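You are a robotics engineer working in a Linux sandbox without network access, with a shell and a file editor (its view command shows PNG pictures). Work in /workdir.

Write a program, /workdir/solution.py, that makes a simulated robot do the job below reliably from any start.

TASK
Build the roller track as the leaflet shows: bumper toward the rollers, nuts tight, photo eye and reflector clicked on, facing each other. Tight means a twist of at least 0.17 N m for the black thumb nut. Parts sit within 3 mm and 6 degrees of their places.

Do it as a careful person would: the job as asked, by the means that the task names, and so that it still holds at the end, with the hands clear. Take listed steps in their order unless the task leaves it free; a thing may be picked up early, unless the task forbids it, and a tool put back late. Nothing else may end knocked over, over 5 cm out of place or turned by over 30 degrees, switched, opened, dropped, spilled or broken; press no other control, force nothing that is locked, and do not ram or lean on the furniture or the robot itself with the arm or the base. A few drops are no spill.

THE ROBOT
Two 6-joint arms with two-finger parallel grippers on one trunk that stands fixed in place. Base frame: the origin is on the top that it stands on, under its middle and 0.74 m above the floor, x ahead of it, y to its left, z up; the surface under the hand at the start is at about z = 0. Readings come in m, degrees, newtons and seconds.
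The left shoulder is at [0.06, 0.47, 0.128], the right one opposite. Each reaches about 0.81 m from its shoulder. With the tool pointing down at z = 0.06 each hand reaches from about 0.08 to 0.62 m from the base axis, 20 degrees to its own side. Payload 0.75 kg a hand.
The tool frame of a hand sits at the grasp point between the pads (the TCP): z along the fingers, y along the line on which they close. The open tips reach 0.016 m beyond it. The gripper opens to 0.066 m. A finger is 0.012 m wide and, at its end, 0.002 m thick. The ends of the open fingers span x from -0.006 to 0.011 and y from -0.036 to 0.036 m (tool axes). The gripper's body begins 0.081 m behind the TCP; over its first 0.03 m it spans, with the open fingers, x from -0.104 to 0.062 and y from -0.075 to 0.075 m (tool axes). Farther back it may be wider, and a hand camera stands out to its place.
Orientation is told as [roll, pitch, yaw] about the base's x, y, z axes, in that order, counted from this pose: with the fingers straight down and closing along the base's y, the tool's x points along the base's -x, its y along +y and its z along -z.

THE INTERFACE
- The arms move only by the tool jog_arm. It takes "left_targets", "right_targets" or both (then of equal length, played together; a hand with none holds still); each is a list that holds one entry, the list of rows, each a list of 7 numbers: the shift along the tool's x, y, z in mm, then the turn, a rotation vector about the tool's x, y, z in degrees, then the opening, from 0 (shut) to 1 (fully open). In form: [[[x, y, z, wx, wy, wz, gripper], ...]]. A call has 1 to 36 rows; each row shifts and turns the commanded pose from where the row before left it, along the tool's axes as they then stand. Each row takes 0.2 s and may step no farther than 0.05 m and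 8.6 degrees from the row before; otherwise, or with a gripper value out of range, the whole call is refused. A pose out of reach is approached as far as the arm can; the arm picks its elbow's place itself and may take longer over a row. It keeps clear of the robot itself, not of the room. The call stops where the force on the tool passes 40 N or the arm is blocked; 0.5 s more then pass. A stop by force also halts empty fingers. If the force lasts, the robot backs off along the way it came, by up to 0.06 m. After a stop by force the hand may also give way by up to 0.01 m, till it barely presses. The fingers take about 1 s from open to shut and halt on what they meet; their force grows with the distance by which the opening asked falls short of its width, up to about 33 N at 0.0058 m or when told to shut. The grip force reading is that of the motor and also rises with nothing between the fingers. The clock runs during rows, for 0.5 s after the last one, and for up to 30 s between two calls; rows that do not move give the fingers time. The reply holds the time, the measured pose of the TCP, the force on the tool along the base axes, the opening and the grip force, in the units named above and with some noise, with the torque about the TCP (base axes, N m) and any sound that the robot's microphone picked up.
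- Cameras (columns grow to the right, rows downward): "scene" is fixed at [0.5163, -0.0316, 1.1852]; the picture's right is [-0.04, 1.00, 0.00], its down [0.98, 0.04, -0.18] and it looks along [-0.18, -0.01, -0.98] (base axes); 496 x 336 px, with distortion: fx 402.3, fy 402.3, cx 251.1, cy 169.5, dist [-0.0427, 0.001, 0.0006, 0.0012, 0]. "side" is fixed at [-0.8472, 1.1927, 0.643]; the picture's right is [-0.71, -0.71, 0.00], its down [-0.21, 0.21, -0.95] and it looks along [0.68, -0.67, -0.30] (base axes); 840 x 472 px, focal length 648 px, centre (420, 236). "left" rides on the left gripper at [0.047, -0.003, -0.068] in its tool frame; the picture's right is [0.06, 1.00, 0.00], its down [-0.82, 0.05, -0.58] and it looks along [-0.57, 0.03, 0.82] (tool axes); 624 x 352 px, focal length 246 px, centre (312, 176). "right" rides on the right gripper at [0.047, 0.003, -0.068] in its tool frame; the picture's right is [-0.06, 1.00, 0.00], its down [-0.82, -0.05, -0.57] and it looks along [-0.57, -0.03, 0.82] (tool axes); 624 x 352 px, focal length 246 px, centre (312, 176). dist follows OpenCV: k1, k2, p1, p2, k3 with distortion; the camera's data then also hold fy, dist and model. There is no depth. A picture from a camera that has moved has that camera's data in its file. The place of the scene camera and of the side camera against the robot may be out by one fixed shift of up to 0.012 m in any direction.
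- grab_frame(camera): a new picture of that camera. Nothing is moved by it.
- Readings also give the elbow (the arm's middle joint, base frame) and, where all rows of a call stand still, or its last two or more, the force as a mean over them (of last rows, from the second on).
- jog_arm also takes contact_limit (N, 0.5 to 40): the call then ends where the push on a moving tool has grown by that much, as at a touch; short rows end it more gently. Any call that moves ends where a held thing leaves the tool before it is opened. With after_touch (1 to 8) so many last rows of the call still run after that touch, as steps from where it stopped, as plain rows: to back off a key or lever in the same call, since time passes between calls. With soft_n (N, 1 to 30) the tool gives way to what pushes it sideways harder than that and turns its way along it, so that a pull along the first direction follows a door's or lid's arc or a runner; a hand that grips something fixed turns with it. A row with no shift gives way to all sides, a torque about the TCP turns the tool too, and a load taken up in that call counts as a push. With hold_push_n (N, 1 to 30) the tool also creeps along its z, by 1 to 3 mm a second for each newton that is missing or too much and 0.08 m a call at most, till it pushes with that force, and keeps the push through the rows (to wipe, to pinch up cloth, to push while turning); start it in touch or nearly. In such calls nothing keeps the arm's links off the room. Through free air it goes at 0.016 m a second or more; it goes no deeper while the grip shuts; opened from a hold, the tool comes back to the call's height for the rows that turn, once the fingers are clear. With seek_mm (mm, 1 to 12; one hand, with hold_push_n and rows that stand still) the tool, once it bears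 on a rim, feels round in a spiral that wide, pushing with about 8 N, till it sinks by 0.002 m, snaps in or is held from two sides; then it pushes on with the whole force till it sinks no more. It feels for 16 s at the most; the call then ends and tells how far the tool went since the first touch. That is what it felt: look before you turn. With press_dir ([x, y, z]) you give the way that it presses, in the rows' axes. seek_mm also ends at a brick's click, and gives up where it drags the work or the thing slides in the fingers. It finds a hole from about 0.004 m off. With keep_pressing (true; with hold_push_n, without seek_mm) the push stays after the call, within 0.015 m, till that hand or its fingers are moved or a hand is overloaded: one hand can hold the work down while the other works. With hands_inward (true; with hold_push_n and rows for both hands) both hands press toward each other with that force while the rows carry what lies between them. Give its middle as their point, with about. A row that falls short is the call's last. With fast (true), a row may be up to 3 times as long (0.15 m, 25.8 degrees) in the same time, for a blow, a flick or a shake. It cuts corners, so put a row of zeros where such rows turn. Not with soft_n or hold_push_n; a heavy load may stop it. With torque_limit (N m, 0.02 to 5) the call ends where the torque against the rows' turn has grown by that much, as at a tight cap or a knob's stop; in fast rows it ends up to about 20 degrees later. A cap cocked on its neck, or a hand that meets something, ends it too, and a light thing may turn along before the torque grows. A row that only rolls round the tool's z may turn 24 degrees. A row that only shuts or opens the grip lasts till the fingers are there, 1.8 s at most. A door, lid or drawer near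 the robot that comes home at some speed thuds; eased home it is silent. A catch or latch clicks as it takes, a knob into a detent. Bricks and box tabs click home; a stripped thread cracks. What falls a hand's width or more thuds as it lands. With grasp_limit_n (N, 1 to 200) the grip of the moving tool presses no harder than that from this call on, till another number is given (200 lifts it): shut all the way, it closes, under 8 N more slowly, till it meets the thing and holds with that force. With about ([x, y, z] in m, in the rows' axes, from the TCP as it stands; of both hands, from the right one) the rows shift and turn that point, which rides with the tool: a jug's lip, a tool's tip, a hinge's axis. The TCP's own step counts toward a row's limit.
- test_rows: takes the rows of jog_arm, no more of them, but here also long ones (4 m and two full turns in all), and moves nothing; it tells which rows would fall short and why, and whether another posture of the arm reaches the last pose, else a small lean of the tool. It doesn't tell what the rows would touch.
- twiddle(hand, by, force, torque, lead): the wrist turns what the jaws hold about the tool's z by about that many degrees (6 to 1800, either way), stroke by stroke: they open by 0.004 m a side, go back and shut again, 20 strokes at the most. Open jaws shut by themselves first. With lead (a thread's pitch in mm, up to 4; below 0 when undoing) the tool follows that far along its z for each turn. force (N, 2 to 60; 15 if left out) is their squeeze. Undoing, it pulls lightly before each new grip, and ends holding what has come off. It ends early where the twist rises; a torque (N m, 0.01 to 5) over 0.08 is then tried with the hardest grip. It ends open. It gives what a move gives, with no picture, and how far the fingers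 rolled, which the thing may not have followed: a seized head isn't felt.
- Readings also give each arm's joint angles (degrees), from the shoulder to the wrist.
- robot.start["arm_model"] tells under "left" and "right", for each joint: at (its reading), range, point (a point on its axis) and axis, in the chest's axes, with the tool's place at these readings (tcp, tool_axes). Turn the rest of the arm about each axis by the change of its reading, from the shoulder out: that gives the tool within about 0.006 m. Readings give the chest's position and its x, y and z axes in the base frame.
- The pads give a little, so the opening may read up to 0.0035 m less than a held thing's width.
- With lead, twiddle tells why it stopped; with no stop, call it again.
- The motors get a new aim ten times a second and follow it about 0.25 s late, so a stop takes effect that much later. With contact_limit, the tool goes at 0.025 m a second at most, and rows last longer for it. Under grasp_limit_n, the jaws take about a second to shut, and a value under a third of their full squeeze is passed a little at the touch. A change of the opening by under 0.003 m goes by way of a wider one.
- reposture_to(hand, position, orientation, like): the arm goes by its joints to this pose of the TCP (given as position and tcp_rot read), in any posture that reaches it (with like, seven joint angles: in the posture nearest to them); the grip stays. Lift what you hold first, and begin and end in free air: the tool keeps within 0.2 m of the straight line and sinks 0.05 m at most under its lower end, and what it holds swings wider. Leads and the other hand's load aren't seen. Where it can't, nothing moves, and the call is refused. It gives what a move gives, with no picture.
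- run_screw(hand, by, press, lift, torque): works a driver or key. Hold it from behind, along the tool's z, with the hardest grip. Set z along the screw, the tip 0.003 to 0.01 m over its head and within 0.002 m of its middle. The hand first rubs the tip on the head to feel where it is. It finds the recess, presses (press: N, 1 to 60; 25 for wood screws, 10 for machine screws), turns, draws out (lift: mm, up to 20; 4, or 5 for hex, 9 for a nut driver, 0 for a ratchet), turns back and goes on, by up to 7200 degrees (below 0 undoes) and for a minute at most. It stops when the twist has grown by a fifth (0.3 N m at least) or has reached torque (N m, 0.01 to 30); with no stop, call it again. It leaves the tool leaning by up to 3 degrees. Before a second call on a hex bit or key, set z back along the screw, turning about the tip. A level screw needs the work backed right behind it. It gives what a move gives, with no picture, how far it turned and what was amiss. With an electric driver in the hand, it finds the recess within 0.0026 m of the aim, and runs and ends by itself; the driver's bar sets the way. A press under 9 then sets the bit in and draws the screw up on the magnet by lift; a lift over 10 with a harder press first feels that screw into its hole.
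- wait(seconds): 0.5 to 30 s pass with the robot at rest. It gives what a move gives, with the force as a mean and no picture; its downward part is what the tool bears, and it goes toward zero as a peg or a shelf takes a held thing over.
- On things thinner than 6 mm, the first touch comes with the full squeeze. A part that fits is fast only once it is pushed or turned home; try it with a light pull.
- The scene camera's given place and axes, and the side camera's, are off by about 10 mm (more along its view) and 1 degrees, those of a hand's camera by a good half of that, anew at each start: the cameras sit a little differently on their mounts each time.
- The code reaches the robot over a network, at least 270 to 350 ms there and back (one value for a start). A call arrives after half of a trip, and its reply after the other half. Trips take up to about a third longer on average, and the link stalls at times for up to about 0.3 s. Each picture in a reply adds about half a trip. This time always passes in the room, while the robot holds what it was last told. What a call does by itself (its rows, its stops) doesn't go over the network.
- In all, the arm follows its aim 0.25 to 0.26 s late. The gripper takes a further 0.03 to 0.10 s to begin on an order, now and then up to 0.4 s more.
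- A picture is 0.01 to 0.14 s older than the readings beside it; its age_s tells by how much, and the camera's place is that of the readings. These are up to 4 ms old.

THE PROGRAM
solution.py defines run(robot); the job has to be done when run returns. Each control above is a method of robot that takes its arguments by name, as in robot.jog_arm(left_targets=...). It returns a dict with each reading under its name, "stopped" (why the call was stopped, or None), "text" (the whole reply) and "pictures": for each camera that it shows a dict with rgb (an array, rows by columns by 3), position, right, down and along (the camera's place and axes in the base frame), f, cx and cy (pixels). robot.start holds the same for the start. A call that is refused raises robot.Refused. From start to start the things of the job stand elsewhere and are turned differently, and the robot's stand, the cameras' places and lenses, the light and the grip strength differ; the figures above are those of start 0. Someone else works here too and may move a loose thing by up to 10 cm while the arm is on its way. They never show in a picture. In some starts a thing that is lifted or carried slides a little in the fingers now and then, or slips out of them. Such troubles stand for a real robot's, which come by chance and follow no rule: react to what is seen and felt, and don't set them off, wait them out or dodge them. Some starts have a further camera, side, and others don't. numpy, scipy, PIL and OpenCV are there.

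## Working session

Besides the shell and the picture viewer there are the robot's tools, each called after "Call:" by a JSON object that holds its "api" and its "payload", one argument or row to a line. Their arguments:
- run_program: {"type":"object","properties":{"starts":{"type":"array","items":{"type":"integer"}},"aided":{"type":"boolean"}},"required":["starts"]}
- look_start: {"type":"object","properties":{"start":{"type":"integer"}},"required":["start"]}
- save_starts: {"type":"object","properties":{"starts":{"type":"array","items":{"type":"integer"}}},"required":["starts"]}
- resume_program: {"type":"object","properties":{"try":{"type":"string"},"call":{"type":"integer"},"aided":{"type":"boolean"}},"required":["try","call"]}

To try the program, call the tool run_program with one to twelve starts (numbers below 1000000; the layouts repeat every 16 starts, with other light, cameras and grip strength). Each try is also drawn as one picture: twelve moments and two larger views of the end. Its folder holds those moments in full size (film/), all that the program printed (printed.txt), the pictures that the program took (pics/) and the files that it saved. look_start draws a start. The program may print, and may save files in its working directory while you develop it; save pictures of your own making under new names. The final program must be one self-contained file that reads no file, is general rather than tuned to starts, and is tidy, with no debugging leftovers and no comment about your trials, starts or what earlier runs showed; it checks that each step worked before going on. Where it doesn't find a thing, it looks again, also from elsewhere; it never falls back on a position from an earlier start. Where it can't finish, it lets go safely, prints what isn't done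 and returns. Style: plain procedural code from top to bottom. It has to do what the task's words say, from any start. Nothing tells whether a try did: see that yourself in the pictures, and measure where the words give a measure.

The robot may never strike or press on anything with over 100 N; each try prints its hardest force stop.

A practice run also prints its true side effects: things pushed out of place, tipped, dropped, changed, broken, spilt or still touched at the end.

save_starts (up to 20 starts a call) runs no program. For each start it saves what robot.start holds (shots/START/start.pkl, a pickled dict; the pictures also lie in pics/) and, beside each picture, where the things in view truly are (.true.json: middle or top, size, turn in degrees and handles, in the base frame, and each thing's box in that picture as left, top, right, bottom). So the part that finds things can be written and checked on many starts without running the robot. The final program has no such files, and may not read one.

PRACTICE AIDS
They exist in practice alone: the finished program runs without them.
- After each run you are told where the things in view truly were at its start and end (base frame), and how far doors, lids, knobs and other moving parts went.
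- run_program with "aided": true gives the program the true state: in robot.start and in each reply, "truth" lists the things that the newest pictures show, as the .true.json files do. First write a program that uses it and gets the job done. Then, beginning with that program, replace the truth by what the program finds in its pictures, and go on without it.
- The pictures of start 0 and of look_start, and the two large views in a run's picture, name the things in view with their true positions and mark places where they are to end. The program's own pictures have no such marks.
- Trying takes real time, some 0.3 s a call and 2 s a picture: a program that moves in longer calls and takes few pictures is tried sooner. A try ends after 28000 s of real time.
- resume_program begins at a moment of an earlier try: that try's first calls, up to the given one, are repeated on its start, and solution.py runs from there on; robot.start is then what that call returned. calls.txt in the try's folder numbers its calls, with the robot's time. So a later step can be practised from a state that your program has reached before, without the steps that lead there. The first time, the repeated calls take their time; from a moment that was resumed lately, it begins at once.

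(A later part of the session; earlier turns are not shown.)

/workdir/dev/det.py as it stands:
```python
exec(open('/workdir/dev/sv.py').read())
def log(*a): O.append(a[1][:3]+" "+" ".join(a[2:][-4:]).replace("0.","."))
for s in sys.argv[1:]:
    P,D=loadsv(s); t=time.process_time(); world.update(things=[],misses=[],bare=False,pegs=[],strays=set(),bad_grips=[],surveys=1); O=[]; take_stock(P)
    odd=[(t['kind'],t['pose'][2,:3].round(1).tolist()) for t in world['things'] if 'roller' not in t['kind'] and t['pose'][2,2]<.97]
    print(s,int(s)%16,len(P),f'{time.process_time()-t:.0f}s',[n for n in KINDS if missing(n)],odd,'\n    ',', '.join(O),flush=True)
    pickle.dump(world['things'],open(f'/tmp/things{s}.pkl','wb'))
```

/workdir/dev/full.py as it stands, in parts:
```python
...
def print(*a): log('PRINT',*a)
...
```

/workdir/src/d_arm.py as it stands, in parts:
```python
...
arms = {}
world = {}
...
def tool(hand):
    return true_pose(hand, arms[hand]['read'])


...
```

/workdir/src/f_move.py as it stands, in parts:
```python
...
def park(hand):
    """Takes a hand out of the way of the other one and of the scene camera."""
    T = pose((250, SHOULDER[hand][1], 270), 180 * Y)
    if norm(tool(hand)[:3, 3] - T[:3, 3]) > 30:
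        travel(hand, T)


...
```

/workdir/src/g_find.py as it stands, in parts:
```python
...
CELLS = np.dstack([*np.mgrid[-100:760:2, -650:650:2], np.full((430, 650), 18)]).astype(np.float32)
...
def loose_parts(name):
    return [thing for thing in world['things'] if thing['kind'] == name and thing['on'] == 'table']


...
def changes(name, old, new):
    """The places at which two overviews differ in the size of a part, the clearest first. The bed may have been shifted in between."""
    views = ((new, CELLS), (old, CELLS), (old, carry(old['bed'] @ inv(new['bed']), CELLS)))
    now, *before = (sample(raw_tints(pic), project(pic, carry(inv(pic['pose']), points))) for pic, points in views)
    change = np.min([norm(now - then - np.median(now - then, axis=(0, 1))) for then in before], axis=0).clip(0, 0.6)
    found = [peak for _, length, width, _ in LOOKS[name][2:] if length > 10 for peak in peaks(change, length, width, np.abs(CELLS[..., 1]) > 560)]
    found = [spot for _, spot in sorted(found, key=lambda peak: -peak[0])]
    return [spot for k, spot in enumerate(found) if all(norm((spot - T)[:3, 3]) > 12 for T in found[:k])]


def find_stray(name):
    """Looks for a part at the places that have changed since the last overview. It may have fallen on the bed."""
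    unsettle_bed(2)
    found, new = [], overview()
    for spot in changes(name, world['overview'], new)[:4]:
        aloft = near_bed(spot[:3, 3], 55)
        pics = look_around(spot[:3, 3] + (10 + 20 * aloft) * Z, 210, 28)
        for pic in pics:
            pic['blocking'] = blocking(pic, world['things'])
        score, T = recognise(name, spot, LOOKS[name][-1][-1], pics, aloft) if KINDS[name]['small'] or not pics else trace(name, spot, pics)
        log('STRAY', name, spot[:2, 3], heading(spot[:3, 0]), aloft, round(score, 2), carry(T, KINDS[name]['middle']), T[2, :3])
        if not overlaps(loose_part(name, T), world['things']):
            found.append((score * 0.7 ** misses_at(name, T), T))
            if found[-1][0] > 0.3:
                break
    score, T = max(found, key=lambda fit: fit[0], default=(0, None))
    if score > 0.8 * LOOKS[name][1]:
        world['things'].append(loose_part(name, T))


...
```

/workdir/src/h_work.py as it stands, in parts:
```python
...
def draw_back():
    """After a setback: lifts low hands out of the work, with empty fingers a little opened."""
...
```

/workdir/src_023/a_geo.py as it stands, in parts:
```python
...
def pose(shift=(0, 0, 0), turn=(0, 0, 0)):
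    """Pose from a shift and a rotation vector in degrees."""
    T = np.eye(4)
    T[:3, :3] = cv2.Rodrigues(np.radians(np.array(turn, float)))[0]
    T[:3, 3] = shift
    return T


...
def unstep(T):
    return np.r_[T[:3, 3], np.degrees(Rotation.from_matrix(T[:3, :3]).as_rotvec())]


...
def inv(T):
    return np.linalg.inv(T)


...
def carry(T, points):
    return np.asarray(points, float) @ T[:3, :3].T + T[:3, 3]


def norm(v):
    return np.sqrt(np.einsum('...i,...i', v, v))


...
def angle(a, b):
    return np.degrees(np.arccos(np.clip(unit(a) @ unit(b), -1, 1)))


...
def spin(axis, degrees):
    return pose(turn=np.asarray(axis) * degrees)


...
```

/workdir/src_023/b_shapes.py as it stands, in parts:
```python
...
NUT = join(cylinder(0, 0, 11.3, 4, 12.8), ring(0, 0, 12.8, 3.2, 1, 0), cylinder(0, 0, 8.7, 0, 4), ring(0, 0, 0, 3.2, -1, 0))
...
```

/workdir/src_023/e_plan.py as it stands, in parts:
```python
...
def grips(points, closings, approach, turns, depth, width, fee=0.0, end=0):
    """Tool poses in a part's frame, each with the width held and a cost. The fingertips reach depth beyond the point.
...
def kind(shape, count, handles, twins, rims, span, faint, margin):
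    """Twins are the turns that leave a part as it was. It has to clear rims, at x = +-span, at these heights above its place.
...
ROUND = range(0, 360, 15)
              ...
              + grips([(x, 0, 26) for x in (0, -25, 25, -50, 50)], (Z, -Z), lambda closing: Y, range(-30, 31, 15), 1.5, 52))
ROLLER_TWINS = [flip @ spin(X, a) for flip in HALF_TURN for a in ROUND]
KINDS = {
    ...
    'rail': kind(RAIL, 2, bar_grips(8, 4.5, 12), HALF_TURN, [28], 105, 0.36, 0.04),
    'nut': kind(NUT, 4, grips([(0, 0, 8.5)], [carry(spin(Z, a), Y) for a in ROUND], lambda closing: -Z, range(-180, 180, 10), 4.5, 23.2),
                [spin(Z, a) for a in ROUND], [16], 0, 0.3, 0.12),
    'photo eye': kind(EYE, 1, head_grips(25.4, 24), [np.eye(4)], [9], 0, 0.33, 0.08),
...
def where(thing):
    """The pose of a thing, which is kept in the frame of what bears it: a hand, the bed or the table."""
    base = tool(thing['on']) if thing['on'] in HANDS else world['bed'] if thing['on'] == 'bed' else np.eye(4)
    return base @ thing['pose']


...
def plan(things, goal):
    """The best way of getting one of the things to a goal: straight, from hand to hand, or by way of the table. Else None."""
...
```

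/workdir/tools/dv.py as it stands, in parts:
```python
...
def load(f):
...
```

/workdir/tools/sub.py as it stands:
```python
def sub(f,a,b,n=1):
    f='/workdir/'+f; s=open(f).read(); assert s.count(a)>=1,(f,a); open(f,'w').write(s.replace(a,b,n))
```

```bash
cd /workdir && cat src/h_work.py
```

```text
# ---------------------------------------------------------------- taking, handing over and putting down

def set_grip(hand, opening, **options):
    return play(hand, [arms[hand]['aim']], opening, **options)


def let_go(hand, opening):
    """Opens the fingers and draws them back."""
    set_grip(hand, opening)
    follow(hand, [tool(hand) @ pose(-25 * Z), within_reach(hand, shifted(tool(hand) @ pose(-35 * Z), 15 * Z))], mm=15)


def close_on(way):
    """From a little short of a grip, moves in and closes the fingers unless they are blocked. Tells whether they hold the thing."""
    hand, thing = way['hand'], way['thing']
    grip = where(thing) @ way['grip']
    earlier = sum(norm(T[:3, 3] - grip[:3, 3]) < 30 for T in world['bad_grips'])
    world['bad_grips'].append(grip)
    follow(hand, [grip @ pose(-35 * Z), grip @ pose(-19 * Z)], way['opening'], 15)
    hold_at(hand, grip @ pose(-19 * Z), min(1.5, (way['opening'] - way['width']) / 6), 2.5, 16 * Z)
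    follow(hand, [grip], mm=8, free=False)
    if 1.5 < carry(tool(hand), 16 * Z)[2] - carry(grip, 16 * Z)[2] < 4:
        follow(hand, [shifted(grip, -1 * Z)], free=False)
    log('at grip', unstep(inv(grip) @ tool(hand)))
    if (inv(tool(hand)) @ grip)[2, 3] < 4 + earlier:
        set_grip(hand, 0, grasp_limit_n=200)
    log('closed', arms[hand]['opening'], way['width'])
    if not -4 < arms[hand]['opening'] - way['width'] < 1:
        let_go(hand, way['opening'])
        return False
    world['bad_grips'].pop()
    hand_over(thing, hand)
    squared = step(unstep(thing['pose'] @ way['grip']) * [1, 0, 1, 0, 1, 0]) @ inv(way['grip'])
    thing.update(pose=squared, anchor=squared, width=way['width'], k=way['k'])
    return True


def look_closely(hand, thing, grip):
    """Looks at a loose thing and its neighbours from a little short of a grip, and from farther off if it does not show."""
    views = [within_reach(hand, where(thing) @ grip @ pose((x, 0, z))) for x, z in ((25, -55), (0, -55), (25, -35), (0, -35), (-20, -45))]
    view = max(views, key=lambda T: min(10, clearance(T, gripper(0, 56), obstacles())))
    park(other(hand))
    travel(hand, view, 56)
    pic = look(hand)
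    if not observe_lying(thing, pic):
        pic = look_at(hand, middle(thing), 190, 40)
        if not (pic and observe_lying(thing, pic, 6)):
            miss(thing)
        travel(hand, view, 56)
        pic = look(hand)
        observe_lying(thing, pic, 2)
    for near in world['things']:
        if near is not thing and near['on'] == 'table' and norm(carry(where(near), KINDS[near['kind']]['cloud']) - view[:3, 3]).min() < 75:
            observe(near, pic, 3, 1.5)


def take(way):
    """Picks a thing up as planned. Does not, and tells so, if a close look calls for a new plan."""
    hand, thing = way['hand'], way['thing']
    if thing['tries'] > 2:
        miss(thing)
    before = middle(thing)
    look_closely(hand, thing, way['grip'])
    shift = middle(thing) - before
    thing.update(near=thing['near'] + shift * [1, 1, 0], sure=norm(shift) < 8 or not KINDS[thing['kind']]['small'])
    now = hold(thing, hand, way['k'], obstacles(thing))
    log('hold', now['cost'], now['opening'], shift)
    if norm(shift) > 15 or not thing['sure'] or now['cost'] > way['cost'] + 1:
        return False
    thing.update(home=where(thing), sure=not KINDS[thing['kind']]['small'], tries=thing['tries'] + 1)
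    if not close_on(now):
        raise Setback(f"the fingers missed the {thing['kind']}")
    thing.update(sure=True, tries=0)
    follow(hand, [shifted(tool(hand), 15 * Z), within_reach(hand, shifted(tool(hand), 55 * Z))], mm=15)
    return True


def pass_across(way):
    """Gives the held thing to the other hand."""
    giver, thing, then = way['hand'], way['thing'], way['then']
    taker = other(giver)
    park(taker)
    travel(giver, way['meeting'] @ inv(thing['pose']))
    observe_held(thing, look(giver))
    travel(taker, where(thing) @ then['grip'] @ pose(-100 * Z), 56)
    follow(taker, [where(thing) @ then['grip'] @ pose(-45 * Z)], mm=25)
    passed = observe(thing, look(taker), 2, 1) and close_on(then)
    if passed:
        let_go(giver, way['width'] + 20)
    thing['pose'] = thing['anchor']
    empty = giver if passed else taker
    follow(empty, [tool(empty) @ pose(-50 * Z)])
    park(empty)
    if not passed:
        thing['jams'] += 1
        raise Setback(f"the other hand did not get the {thing['kind']}")


def set_down(thing, spots):
    """Puts a held thing down at the first of these spots that its hand can reach."""
    hand, points = thing['on'], obstacles()
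    for spot in spots:
        _, end, opening = plan_place(hand, thing, inv(thing['pose']), thing['width'], spot, points, 25)
        if end is not None:
            park(other(hand))
            travel(hand, shifted(end, 25 * Z) @ inv(thing['pose']))
            observe_held(thing, look(hand))
            follow(hand, [shifted(end, height * Z) @ inv(thing['pose']) for height in (15, -3)], mm=5, free=False)
            thing.update(on='table', pose=end, jams=0)
            return let_go(hand, opening)
    raise Setback(f"the {thing['kind']} cannot be put down")


def put_away(thing):
    """Puts a held thing down: where it came from, else flat on a free spot, else as it hangs in the fingers."""
    home = [] if near_bed(carry(thing['home'], KINDS[thing['kind']]['middle']), 10) else [thing['home']]
    set_down(thing, home + sorted(free_spots(thing, FACES), key=lambda spot: -round(spot[2, 2])) + free_spots(thing, [spin(Y, 180) @ thing['pose']]))


def fetch(name, place):
    """Gets a part into a grip that suits its place. One that lies on the bed comes first."""
    for _ in range(6):
        things = list(filter(None, map(held, HANDS)))
        if not things and (world['lost'] is not None or not loose_parts(name)):
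            search_table(name)
        things = things or [t for t in loose_parts(name) if near_bed(middle(t), 10)] or loose_parts(name)
        if not things:
            raise Setback(f'no {name} was found')
        for thing in things:
            if not thing['sure']:
                inspect(thing)
        way = things[0]['jams'] < 2 and plan(things, world['bed'] @ place)
        if not way:
            if things[0]['on'] in HANDS:
                put_away(things[0])
            world['bad_grips'] = []
            lose(things[0], 'has to be looked at and taken anew')
        thing = way['thing']
        log('PLAN', name, way['hand'], way['cost'], 'then' in way, 'spot' in way, middle(thing), 'lean', angle((where(thing) @ way['grip'])[:3, 2], -Z), 'x', way['grip'][0, 3])
        if thing['on'] in HANDS or take(way):
            if 'then' in way:
                pass_across(way)
            if 'spot' not in way:
                return thing
            set_down(thing, [way['spot']])
    raise Setback(f'the {name} could not be brought into the right grip')


# ---------------------------------------------------------------- fitting

def above(thing, end, height, aside=(0, 0, 0)):
    """The tool's pose that holds a thing this high over its place on the bed."""
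    return world['bed'] @ shifted(end, height * Z + aside) @ inv(thing['pose'])


def gaps(thing, end):
    """How far a thing's two key points are from their places, in the bed's axes."""
    keys = KINDS[thing['kind']]['keys']
    return carry(inv(world['bed']) @ where(thing), keys) - carry(end, keys)


def sight_both(thing, hands):
    """Matches the bed and a held thing to a picture from each of these hands."""
    for hand in hands:
        pic = look(hand)
        sight_bed(pic)
        observe_held(thing, pic)


def confirm_bed(pic, free_hand):
    """Matches the bed to a picture. If it is not where it was, looks for it nearby, from higher up, and then everywhere."""
    doubted = world.pop('doubted', False)
    for mm in (0, 5):
        unsettle_bed(mm)
        fit = sight_bed(pic)
        if doubted or fit['count'] < 200 or fit['match'] > 0.3:
            return
    world['doubted'] = True
    unsettle_bed(10)
    pic = look_at(free_hand, world['bed'][:3, 3], 270)
    if not (pic and sight_bed(pic)['match'] > 0.35):
        find_bed(free_hand)
    raise Setback('the bed had to be found anew')


def bring_over(thing, end):
    """Carries a thing to above its place, by way of a pose from which the bed is in plain view."""
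    hand, its = thing['on'], KINDS[thing['kind']]
    height = max(its['rims'][0] + 30, 80 - carry(end, its['cloud'])[:, 2].min())
    aside = unit(carry(inv(world['bed']), SHOULDER[hand]) - end[:3, 3]) * [30, 30, 0]
    park(other(hand))
    travel(hand, above(thing, end, height, aside))
    pic = look(hand)
    confirm_bed(pic, other(hand))
    observe_held(thing, pic)
    follow(hand, [above(thing, end, height), above(thing, end, its['rims'][0] + 7)], mm=20)


def post_watcher(thing):
    """Brings the free hand to where it sees a held thing from the side of the fingers. Gives that hand in a list, if there is room."""
    holder, hand, target = thing['on'], other(thing['on']), middle(thing)
    wrist = links(holder, joints_for(holder, tool(holder)))[3]
    points = np.vstack([carry(tool(holder), gripper_cloud(thing['width'])), carry(wrist, cloud(cylinder(0, 0, 50, -300, 30), 12))])
    points = np.vstack([obstacles(), points, points - 35 * Z])
    for distance in (230, 270, 310):
        view = viewpoint(hand, target - 15 * Z, distance, aside_for(hand, target, tool(holder)[:3, 1]), 55, points)
        if view is not None:
            travel(hand, view, 66)
            return [hand]
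    return []


def feel_in(thing, end, rim, hands):
    """Lowers a thing past a rim, with a small spiral if it comes to rest there. Tells whether it went in."""
    spiral = [0.2 * t * np.array([np.cos(t), np.sin(t), 0]) for t in np.linspace(0, 6 * np.pi, 30)]
    for asides in ([], spiral):
        follow(thing['on'], [above(thing, end, rim - 7, aside) for aside in asides + [0 * Z]], mm=4, free=False)
        sight_both(thing, hands)
        log('wiggled' if asides else 'down', rim, gaps(thing, end).ravel())
        heights = gaps(thing, end)[:, 2]
        if heights.max() < rim - 3 and np.ptp(heights) < 3.5:
            return True
    return False


def thread_in(thing, end):
    """Aims a thing and lowers it until it has started into its place. The other hand watches where one view is not enough."""
    hand, its = thing['on'], KINDS[thing['kind']]
    hands = [hand]
    for attempt in range(3):
        if hands == [hand] and (attempt or thing['kind'] == 'end stop'):
            hands += post_watcher(thing)
        sight_both(thing, hands)
        hold_at(hand, above(thing, end, its['rims'][0] + 4), 0.6, 2, carry(thing['pose'], its['keys']))
        log('hover', hands, gaps(thing, end).ravel())
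        if all(feel_in(thing, end, rim, hands) for rim in its['rims']):
            return
        unsettle_bed(1)
        follow(hand, [shifted(tool(hand), (its['rims'][0] + 7 - gaps(thing, end)[:, 2].min()) * Z)], mm=5, free=False)
    thing['jams'] += 1
    raise Setback(f"the {thing['kind']} does not go in")


def clicked():
    return world['heard'].rfind('snap') > world['heard'].rfind('pop')


def put(thing, place):
    """Fits a held thing and lets go of it. A nut is left on its thread, the photo eye and the reflector are pushed on until they snap."""
    hand, name = thing['on'], thing['kind']
    cost, end, opening = plan_place(hand, thing, inv(thing['pose']), thing['width'], world['bed'] @ place, obstacles())
    if end is None:
        thing['jams'] += 2
        raise Setback(f'the {name} has turned in the fingers')
    end = inv(world['bed']) @ end
    log('place', cost, opening, 'lean', angle(above(thing, end, 0)[:3, 2], -Z))
    seat, world['heard'] = shifted(end, THREAD * (name == 'nut') * Z), ''
    bring_over(thing, end)
    thread_in(thing, end)
    for push in range(2, 15 if name in CLICKING else 3, 2):
        if not clicked():
            follow(hand, [above(thing, seat, -push)], mm=5, free=False)
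            log('seated', push, gaps(thing, end).ravel(), arms[hand]['force'])
    if not clicked() and np.abs(gaps(thing, seat)).max() > 5:
        thing['jams'] += 1
        raise Setback(f'the {name} does not go home')
    thing.update(on='bed', pose=seat, place=place, fitter=hand, jams=0)
    let_go(hand, opening)
    park(other(hand))


def sits(thing, seat):
    """Whether a thing is as near to its seat as it can only be when it has gone in."""
    off, turn = gaps(thing, seat), unstep(inv(seat) @ thing['pose'])[3:]
    log('result', off.ravel(), turn)
    if 'roller' in thing['kind']:
        return np.abs(off).max() < 5
    return np.abs(off).max() < 3 and (norm(turn[:2]) < 10 if thing['kind'] == 'nut' else norm(turn) < 5)


def check_seat(thing):
    """Looks at a fitted thing, from up to three sides, until it is seen to sit. If it does not, it counts as loose again."""
    hand, seat, seen, its = thing['fitter'], thing['pose'], None, KINDS[thing['kind']]
    bar, across = thing['kind'] in ('strip', 'rail', 'end stop'), aside_for(hand, middle(thing), where(thing)[:3, 1])
    unsettle_bed(0.5)
    for aside in (across, across + 40, across - 40) if bar else (None, 40, -60):
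        pic = look(hand) if aside is None else look_at(hand, middle(thing), 230 if bar else 190, aside, 40 if bar else 7)
        if pic:
            sight_bed(pic)
            near, far = (match(thing, pic, where(thing), loose(where(thing), its['middle'], *spread)) for spread in ((1.5, 1), (6, 4)))
            if adopt(thing, near if near['match'] > max(far['match'] - its['margin'], its['faint']) else far):
                fits, seen, thing['pose'] = sits(thing, seat), where(thing), seat
                if fits and (clicked() or thing['kind'] not in CLICKING):
                    thing['fitter'] = None
                    return
    if seen is None:
        lose(thing, 'is not to be seen in its place')
    thing.update(on='table', pose=seen, place=None)
    raise Setback(f"the {thing['kind']} does not sit in its place")


# ---------------------------------------------------------------- tightening

THREAD = 6.0   # a nut starts on its thread this far above its seat, and sinks 1 mm a turn


def over_nut(hand, nut, roll, aside=0.0):
    """The pose with the fingertips at a nut's rim and the wrist at this roll. The tool leans only if it must, to reach."""
    T = pose(where(nut)[:3, 3] + 19.5 * Z, 180 * Y)
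    short = within_reach(hand, T)[:3, 3] - T[:3, 3]
    T = turned(T, np.degrees(np.cross(Z, short) / 212), carry(T, 12 * Z))
    return T @ spin(Z, roll - joints_for(hand, T)[5]) @ pose(-aside * X)


def plan_strokes(nut):
    """The hand that turns a nut best, and the wrist's rolls between which it stays clear of what stands near."""
    ways, rolls = [], np.arange(-150, 151, 10)
    for hand in HANDS:
        poses = [over_nut(hand, nut, roll) for roll in rolls]
        marks = ''.join(' o'[int(clearance(T, gripper(0, 66), world['fixtures']) > 12)] for T in poses)
        arc = max(marks.split(' '), key=len)
        cost = angle(poses[15][:3, 2], -Z) + min(strain(hand, poses[15]), 9) + 30 / (len(arc) + 0.1)
        ways.append((cost, hand, rolls[marks.index(arc)], rolls[marks.index(arc) + len(arc) - 1]))
    return min(ways)[1:]


def roll_to(hand, roll, **options):
    """Turns the wrist alone."""
    by = roll - joints_for(hand, tool(hand))[5]
    count = int(abs(by) / 22) + 1
    return play(hand, [arms[hand]['aim'] @ spin(Z, by * (k + 1) / count) for k in range(count)], **options)


def nut_gap(hand, nut, turned_by):
    """How high a nut stands over its seat: as its turns tell, unless a picture clearly says otherwise."""
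    gap = max(gaps(nut, nut['place'])[0, 2] - turned_by / 360, 0)
    nut['pose'] = shifted(nut['place'], gap * Z)
    unsettle_bed(0.5)
    pic = look(hand)
    confirm_bed(pic, hand)
    if observe(nut, pic, (0.5, 0.5, 1.2), 0.5):
        log('NUT', gap, gaps(nut, nut['place'])[0])
        gap = np.clip(gap, *(gaps(nut, nut['place'])[0, 2] + np.array([-1.3, 1.3])))
    nut['pose'] = shifted(nut['place'], max(gap, 0) * Z)
    return gap


def grip_nut(hand, nut, T, force):
    hold_at(hand, T, 0.7, 1.5, 12 * Z)
    set_grip(hand, 0, grasp_limit_n=force)
    if not 19 < arms[hand]['opening'] < 27:
        nut['fitter'] = hand
        raise Setback('the fingers missed the nut')


def run_down(hand, nut, first, last):
    """Runs a nut down to near its seat in long strokes, with a grip so light that it slips if the nut gets there."""
    gap = nut_gap(hand, nut, 0)
    for _ in range(3000 // (last - first)):
        if gap < 0.45:
            break
        arc = min(last - first, 360 * (gap - 0.2))
        grip_nut(hand, nut, over_nut(hand, nut, first), 12)
        reply = roll_to(hand, first + arc, torque_limit=0.12)
        log('ROLLED', arc, reply[hand + '_moment'][2], arms[hand]['opening'], gaps(dict(nut, on=hand, pose=pose(19.5 * Z)), nut['place'])[0])
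        set_grip(hand, 36)
        roll_to(hand, first)
        gap = nut_gap(hand, nut, arc)
        if reply['stopped']:
            break


def risen(twists):
    """Whether the twist has risen well above the 0.17 N m that make a nut tight."""
    return twists[-1] >= 0.28 or np.sum(np.array(twists) > 0.21) >= 4


def wrench(hand, nut, first, last, gently):
    """One stroke with a hard grip, in short steps. Gives how far it turned until the nut held against it, else None."""
    roll_to(hand, first)
    roll, twists = first + 10, [0]
    idle = np.clip(follow(hand, [over_nut(hand, nut, roll, 2)])[hand + '_moment'][2], 0, 0.15)
    grip_nut(hand, nut, over_nut(hand, nut, roll, 2), 200)
    while roll < last and not risen(twists):
        roll += 8 if twists[-1] > 0.08 or (gently and len(twists) < 6) else 20
        twists.append(follow(hand, [over_nut(hand, nut, roll, 2)], free=False)[hand + '_moment'][2] - idle)
    log('HARD', idle, np.array(twists), arms[hand]['opening'], arms[hand]['force'], gaps(dict(nut, on=hand, pose=pose((2, 0, 19.5))), nut['place'])[0])
    gripped, by = arms[hand]['opening'] > 19, roll - first - 10
    set_grip(hand, 36)
    return by if nut_gap(hand, nut, by) < 2 and gripped and risen(twists) else None


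def tighten(nut):
    """Runs a nut down and turns it hard. It is tight when it holds against one stroke, and at once against the next."""
    hand, first, last = plan_strokes(nut)
    log('STROKES', hand, first, last)
    if last - first < 60:
        raise Setback('there is no room to turn the nut')
    park(other(hand))
    travel(hand, within_reach(hand, shifted(over_nut(hand, nut, first), 30 * Z)), 40)
    run_down(hand, nut, first, last)
    first, last = np.clip((first + last) // 2 + np.array([-80, 80]), first, last - 20)
    now = None
    for _ in range(3 + 1000 // (last - first)):
        before, now = now, wrench(hand, nut, first, last, gently=now is not None)
        if before and now and now <= 40:
            return let_go(hand, 40)
    raise Setback('the nut does not come tight')


# ---------------------------------------------------------------- the job

def draw_back():
    """After a setback: lifts low hands out of the work, with empty fingers a little opened."""
    unsettle_bed(1.5)
    for hand in sorted(HANDS, key=lambda hand: held(hand) is not None):
        if tool(hand)[2, 3] < 115:
            if not held(hand):
                set_grip(hand, max(arms[hand]['opening'] + 6, 66 * arms[hand]['grip']))
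            follow(hand, [shifted(tool(hand), 20 * Z), within_reach(hand, shifted(tool(hand), (140 - tool(hand)[2, 3]) * Z))], mm=12)


def persist(what, action, *arguments):
    """Does a step, and takes it up again after a setback. Tells whether it got done."""
    for attempt in range(10):
        try:
            if attempt:
                draw_back()
            action(*arguments)
            return True
        except (Setback, world['robot'].Refused, np.linalg.LinAlgError) as why:
            print(f'{what}: {why}')
    return False


def fitted_at(place):
    return next((thing for thing in world['things'] if thing.get('place') is place), None)


def install(name, place):
    if world['overview'].get('place') is not place:
        world['overview'] = dict(overview(), place=place)
    if not fitted_at(place):
        put(fetch(name, place), place)
    if fitted_at(place)['fitter']:
        check_seat(fitted_at(place))
    if name == 'nut':
        tighten(fitted_at(place))


def stand_clear():
    for thing in list(filter(None, map(held, HANDS))):
        put_away(thing)
    for hand in HANDS:
        park(hand)


def run(robot):
    begin(robot)
    steps = []
    undone = [] if persist('find the bed', calibrate) else ['everything, as the bed was not found']
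    for group in places() if not undone else ():
        hand = 'right' if 'roller' in group[0][0] else 'left'
        group.sort(key=lambda part: -norm((world['bed'] @ part[1])[:3, 3] - SHOULDER[hand]))
        steps += [(f'fit the {name}', install, name, place) for name, place in group]
    while steps and persist(*steps[0]):
        steps.pop(0)
    undone += [what for what, *_ in steps]
    persist('take the hands away', stand_clear)
    print('Not done: ' + '; '.join(undone) if undone else 'The roller track is built.')
```

```bash
cd /workdir && cat > /tmp/e1.py <<'EOF'
exec(open('tools/sub.py').read())
sub('src/e_plan.py', """ROLLER_TWINS = [""", """SIDES = [carry(spin(Z, a), Y) for a in ROUND]
NUT_GRIPS = (grips([(0, 0, 8.5)], SIDES, lambda closing: -Z, range(-110, 111, 10), 4.5, 23.2)
             + grips([(0, 0, 6.5)], SIDES, lambda closing: Z, range(-60, 61, 10), 2, 23.2))
ROLLER_TWINS = [""")
sub('src/e_plan.py', """kind(NUT, 4, grips([(0, 0, 8.5)], [carry(spin(Z, a), Y) for a in ROUND], lambda closing: -Z, range(-180, 180, 10), 4.5, 23.2),
                [spin(Z, a) for a in ROUND], [16], 0, 0.3, 0.12),""", """kind(NUT, 4, NUT_GRIPS, [spin(Z, a) for a in ROUND], [16], 0, 0.3, 0.12),""")
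sub('src/h_work.py', '''def persist(what, action, *arguments):
    """Does a step, and takes it up again after a setback. Tells whether it got done."""
    for attempt in range(10):
        try:
            if attempt:
                draw_back()
            action(*arguments)
            return True
        except (Setback, world['robot'].Refused, np.linalg.LinAlgError) as why:
            print(f'{what}: {why}')
    return False
''', '''def succeeds(what, action, *arguments):
    try:
        action(*arguments)
        return True
    except (Setback, world['robot'].Refused, np.linalg.LinAlgError) as why:
        print(f'{what}: {why}')
        return False


def persist(*task):
    """Does a step, and takes it up again after a setback. Tells whether it got done."""
    for _ in range(10):
        if succeeds(*task):
            return True
        succeeds('draw back', draw_back)
    return False
''')
sub('src/f_move.py', "    if norm(tool(hand)[:3, 3] - T[:3, 3]) > 30:", "    if norm(unstep(inv(T) @ tool(hand))) > 30:")
sub('src/g_find.py', "np.abs(CELLS[..., 1]) > 560)]", "np.abs(CELLS[..., 1]) > 520)]")
sub('src/g_find.py', "changes(name, world['overview'], new)[:4]", "changes(name, world['overview'], new)[:5]")
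EOF
python /tmp/e1.py; cat /tmp/t.py | head -40; cat dev/full.py; cat tools/mk.py; cat dev/hook.py | head -150
```

```text
exec(open('/workdir/tools/dv.py').read())
a,w,n=pickle.load(open('runs/023_start34/ck_17.pkl','rb')); arms.update(a); world.update(w)
t=loose_parts('nut')[0]; t['tries']=0; pts=obstacles(t); d=norm(pts-middle(t)); print(d.min(),pts[d.argmin()], [(x['kind'],middle(x).round()) for x in world['things'] if x['on']=='table'], len(world['bad_grips']))
its=KINDS['nut']; tk=takings(t,'right')
for k in np.argsort(tk)[:400:25]:
    T=where(t)@its['grips'][k]; print(k,round(tk[k],1),round(its['fees'][k],1),round(angle(T[:3,2],-Z)),carry(T,16*Z).round(1),hold(t,'right',k,pts)['cost'])
_S['limit']=3300
def print(*a): log('PRINT',*a)
_persist=persist
def persist(what,*a):
    log('=====',what,f'cpu {time.process_time():.0f}')
    try: r=_persist(what,*a)
    except Exception as e:
        if 'dev time' in str(e): raise
        log('CRASH',traceback.format_exc()); r=False
    _S['step']=_S.get('step',0)+1
    if not r:
        log('FAILED',what); _S['fails']=_S.get('fails',0)+1
        if _S['fails']>2 or 'bed' in what or 'strip' in what: return False
        _persist('clear',lambda:(draw_back(),stand_clear()))
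    checkpoint(f"{_S['step']:02d}"); return True
run=dev(run)
# mk.py experiment.py : solution.py = src/* + dev/hook.py + experiment
import glob,sys
s=''.join(open(f).read() for f in sorted(glob.glob('/workdir/src/*.py')))
if len(sys.argv)>1: s+='\n\n'+open('/workdir/dev/hook.py').read()+'\n\n'+''.join(open(f).read() for f in sys.argv[1:])
compile(s,'solution.py','exec'); open('/workdir/solution.py','w').write(s)
import pickle,time,sys,traceback,os
np.set_printoptions(precision=2,suppress=True,linewidth=200)
_LOG=open('log.txt','w',buffering=1)
_S=dict(n=0,pics=0,t=0,cur=None)
_print=print
def log(*a): _print(f"[{_S['n']} {_S['t']:.0f}s]",*a,file=_LOG)
def down(x,y,z,yaw=0,pitch=0): return pose((x,y,z),(0,0,yaw))@pose(turn=(0,180+pitch,0))
def truth(name):
    return [t for t in world['truth'] if name in t['name']]
class _R:
    def __init__(s,r): s.r=r; s.start=r.start; s.Refused=r.Refused
    def __getattr__(s,k):
        f=getattr(s.r,k)
        def g(**a):
            if _S['t']>_S.get('limit',1e9): raise Exception('dev time limit')
            r=f(**a); _S['n']+=1; _S['t']=r.get('time',_S['t'])
            if 'truth' in r: world['truth']=r['truth']['things'] if isinstance(r['truth'],dict) else r['truth']
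            if k=='grab_frame':
                _flush(); _S['pics']+=1; p=r['pictures'][a['camera']]; _S['raw']=p
            elif k!='test_rows':
                h=a.get('hand') or ('left' if 'left_targets' in a else 'right')
                extra=[l for l in r['text'].split('\n') if not l.startswith(('left_','right_','time','chest')) and 'joints allow' not in l]
                if extra or _S.get('verbose'): log('  >',k,{x:v for x,v in a.items() if 'targets' not in x},'F',r[h+'_ft_force'],'M',r[h+'_moment'],'open',r[h+'_opening'],r[h+'_gripper_force'],' / '.join(extra))
            return r
        return g
def _flush():
    c=_S['cur']
    if c: pickle.dump(c,open(f"p{c['no']:03d}.pkl",'wb'))
    _S['cur']=None
_look0=look
def look(hand):
    pic=_look0(hand); _S['cur']=dict(no=_S['pics'],call=_S['n'],raw=_S['raw'],hand=hand,pose=pic['pose'],mount=arms[hand]['mount'],opening=arms[hand]['opening'],fits=[]); return pic
_hunt0=hunt
def hunt(pic,shape,T,spread,others=(),**k):
    t=time.process_time(); f=_hunt0(pic,shape,T,spread,others,**k)
    name=([n for n,v in globals().items() if v is shape]+['BED'])[0]
    if _S['cur']: _S['cur']['fits'].append(dict(name=name,prior=inv(pic['pose'])@T,view=inv(pic['pose'])@f['pose'],spread=spread,match=f['match'],others=[(carry(inv(pic['pose']),c),p@pic['pose']) for c,p in others] if name=='ROLLER' else ()))
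    log(f"  p{_S['pics']} {name} m{f['match']:.2f} n{f['count']}",unstep(inv(T)@f['pose']),'sd',np.sqrt(np.diag(np.linalg.inv(f['told']+1e-4*np.eye(6)))).round(1),f"{time.process_time()-t:.1f}s"); return f
def checkpoint(name):
    pickle.dump((arms,{k:v for k,v in world.items() if k!='robot'},_S['n']),open(f'ck_{name}.pkl','wb')); log('CHECKPOINT',name)
def restore(robot,f):
    a,w,n=pickle.load(open('/workdir/runs/'+f,'rb')); arms.update(a); world.update(w,robot=robot); _S['n']=n
def dev(f):
    def run(robot):
        t=robot.start.get('truth')
        if t: world['truth']=t['things'] if isinstance(t,dict) else t
        try: f(_R(robot))
        except Exception: log(traceback.format_exc()); _print(traceback.format_exc()[-150:])
        _flush()
    return run
def view(hand,target,d,yaw,lean):
    T=down(0,0,0,yaw,35-lean); T[:3,3]=np.array(target)-T[:3,:3]@(MOUNT[hand][:3,3]+MOUNT[hand][:3,2]*d); return T
def tpose(t,dz=0): return pose(np.array(t['centre'])*1000+[0,0,dz],(0,0,t['yaw']))
def wspread(T,mm,deg):
    R=T[:3,:3].T; S=np.zeros((6,6)); S[:3,:3]=R*mm; S[3:,3:]=R*deg; return S

_play0=play
_MV=open('moves.txt','w')
def play(hand,aims,grip=None,**o):
    a=arms[hand]; before=joints(hand,a['read']); a0=joints(hand,a['aim']); sag=a['sag'].copy(); who=sys._getframe(1).f_code.co_name+'<'+sys._getframe(2).f_code.co_name
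    try: return _play0(hand,aims,grip,**o)
    finally: _print(_S['n'],_S['t'],hand,who,len(aims),int(held(hand) is not None),*np.r_[before,a0,joints(hand,aims[-1]),joints(hand,a['read']),sag,a['force']].round(3),file=_MV,flush=True)
_hold0=hold_at
def hold_at(hand,T,mm,high,points):
    n=_S['n']
    try: _hold0(hand,T,mm,high,points)
    finally:
        off=np.reshape(carry(tool(hand),points)-carry(T,points),(-1,3)); log('  hold_at',_S['n']-n,off[norm(off[:,:2]).argmax()].round(1))
def _true(thing):
    tr=world.get('truth') or []; b=[t for t in tr if 'bed' in t['name']]
    if b: _S['tbed']=pose(np.array(b[0]['centre'])*[1000,1000,0],b[0]['yaw']*Z)@pose(-13.5*X)
    c=[t for t in tr if thing['kind'].split()[-1] in t['name'] and thing['kind'].split()[0] in t['name']]
    if not c or 'tbed' not in _S: return ''
    m=carry(inv(world['bed']),middle(thing)); B=pose(_S['tbed'][:3,3],heading(world['bed'][:3,0])*Z) if abs((heading(world['bed'][:3,0])-heading(_S['tbed'][:3,0])+180)%360-180)<1 else _S['tbed']
    t=min(c,key=lambda t:norm(carry(inv(B),np.array(t['centre'])*1000)-m)); d=carry(inv(B),np.array(t['centre'])*1000)-m
    return f"TRUE-est {d.round(1)} yaw {(t['yaw']-heading(B[:3,0])+180)%360-180:.0f} tilt {t['tilt']}" if norm(d)<45 else ''
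_log0=log
def log(*a):
    if a[0] in ('hover','down','wiggled','result','NUT','HARD','hold','place','seated'):
        l=sys._getframe(1).f_locals; a+=(_true(l.get('thing') or l.get('nut')),)
    _log0(*a)
```

```bash
cd /workdir && cat > /tmp/t.py <<'EOF'
exec(open('/workdir/tools/dv.py').read())
import time
a,w,n=pickle.load(open('runs/023_start34/ck_17.pkl','rb')); arms.update(a); world.update(w)
t=loose_parts('nut')[0]; t['tries']=0; print(where(t).round(2))
goal=world['bed']@pose((105,65,50.1))
for i in range(3):
    t0=time.time(); way=plan([t],goal); print(time.time()-t0, way and (way['hand'],way['cost'],'spot' in way, angle((where(t)@way['grip'])[:3,2],-Z), way.get('spot',np.eye(4))[2,:3].round(2)))
    if not way or 'spot' not in way: break
    t['pose']=way['spot']
EOF
python /tmp/t.py
```

```text
[[   1.      0.     -0.    328.94]
 [   0.     -1.      0.   -123.59]
 [  -0.     -0.     -1.     12.8 ]
 [   0.      0.      0.      1.  ]]
95.7460081577301 ('right', np.float64(21.374320803625743), True, np.float64(40.00007073004188), array([0., 1., 0.]))
2.9584665298461914 ('right', np.float64(7.342226564270796), False, np.float64(40.00000000013658), array([0., 0., 1.]))
```

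```bash
cd /workdir && (time python dev/mock.py 32 2>&1 | tail -8) & (cd /workdir; time python dev/det.py 56 58 2>&1 | tail -30); wait; cd /workdir; cat tools/smoke.py
```

```text
56 8 20 24s [] [('reflector', [-0.1, 0.3, 0.9])] 
     rai .79 .74 .22 .10, str .55 .52 .16 .06, end .54 .10 .09, ora .48 .44 .05 .04, ste .33 .33 .33 .31, pho .46, nut .63 .63 .63 .63, ref .36 .15 .14
58 10 20 25s [] [] 
     rai .74 .71 .11 .10, str .50 .48 .11 .11, end .27 .11 .09, ora .50 .46 .06 .05, ste .37 .36 .33 .19, pho .40, nut .71 .67 .67 .67, ref .49 .49 .37
The roller track is built.
32 cpu 89 sim 1298 str:l4.2H/30/22 str:l0.4/1/0 ora:r0.6/18/21 ora:r3.4/21/21 ste:r0.2/0/30 ste:r0.2/0/0 ste:r0.2/0/0 ste:r0.2/1/0 ste:r1.2/29/33 ste:l8.2/30/0 end:l0.6/22/22 W1 rai:l4.8H/37/15 rai:l0.7/2/0 nut:r0.4/7/10 r-150..150 nut:r0.3/7/10 r-150..150 nut:r1.6/35/30 l-150..150 nut:r0.4/1/0 l-150..150 pho:l3.6/31/30 ref:l0.1/2/0
# runs solution.py for a few calls on a stub robot, to catch slips in the wrappers
import os,pickle,runpy,numpy as np
os.environ['OPENBLAS_NUM_THREADS']='1'
os.makedirs('/tmp/smoke_start0',exist_ok=True); os.chdir('/tmp/smoke_start0')
st=pickle.load(open('/workdir/shots/0/start.pkl','rb')); st.pop('truth',None)
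class R:
    start=st; n=0
    class Refused(Exception): pass
    def jog_arm(s,**a):
        s.n+=1
        if s.n>6: raise SystemExit('smoke ok')
        return dict(st,stopped=None,text='')
    def grab_frame(s,camera): return dict(pictures=st['pictures'],text='',time=1)
runpy.run_path('/workdir/solution.py')['run'](R())
real	0m50.660s
user	0m49.913s
sys	0m0.245s

real	1m31.836s
user	1m30.821s
sys	0m0.444s
```

```bash
cd /workdir && python tools/mk.py dev/full.py && python tools/smoke.py; cp -r src src_024
```

```text
smoke ok
```

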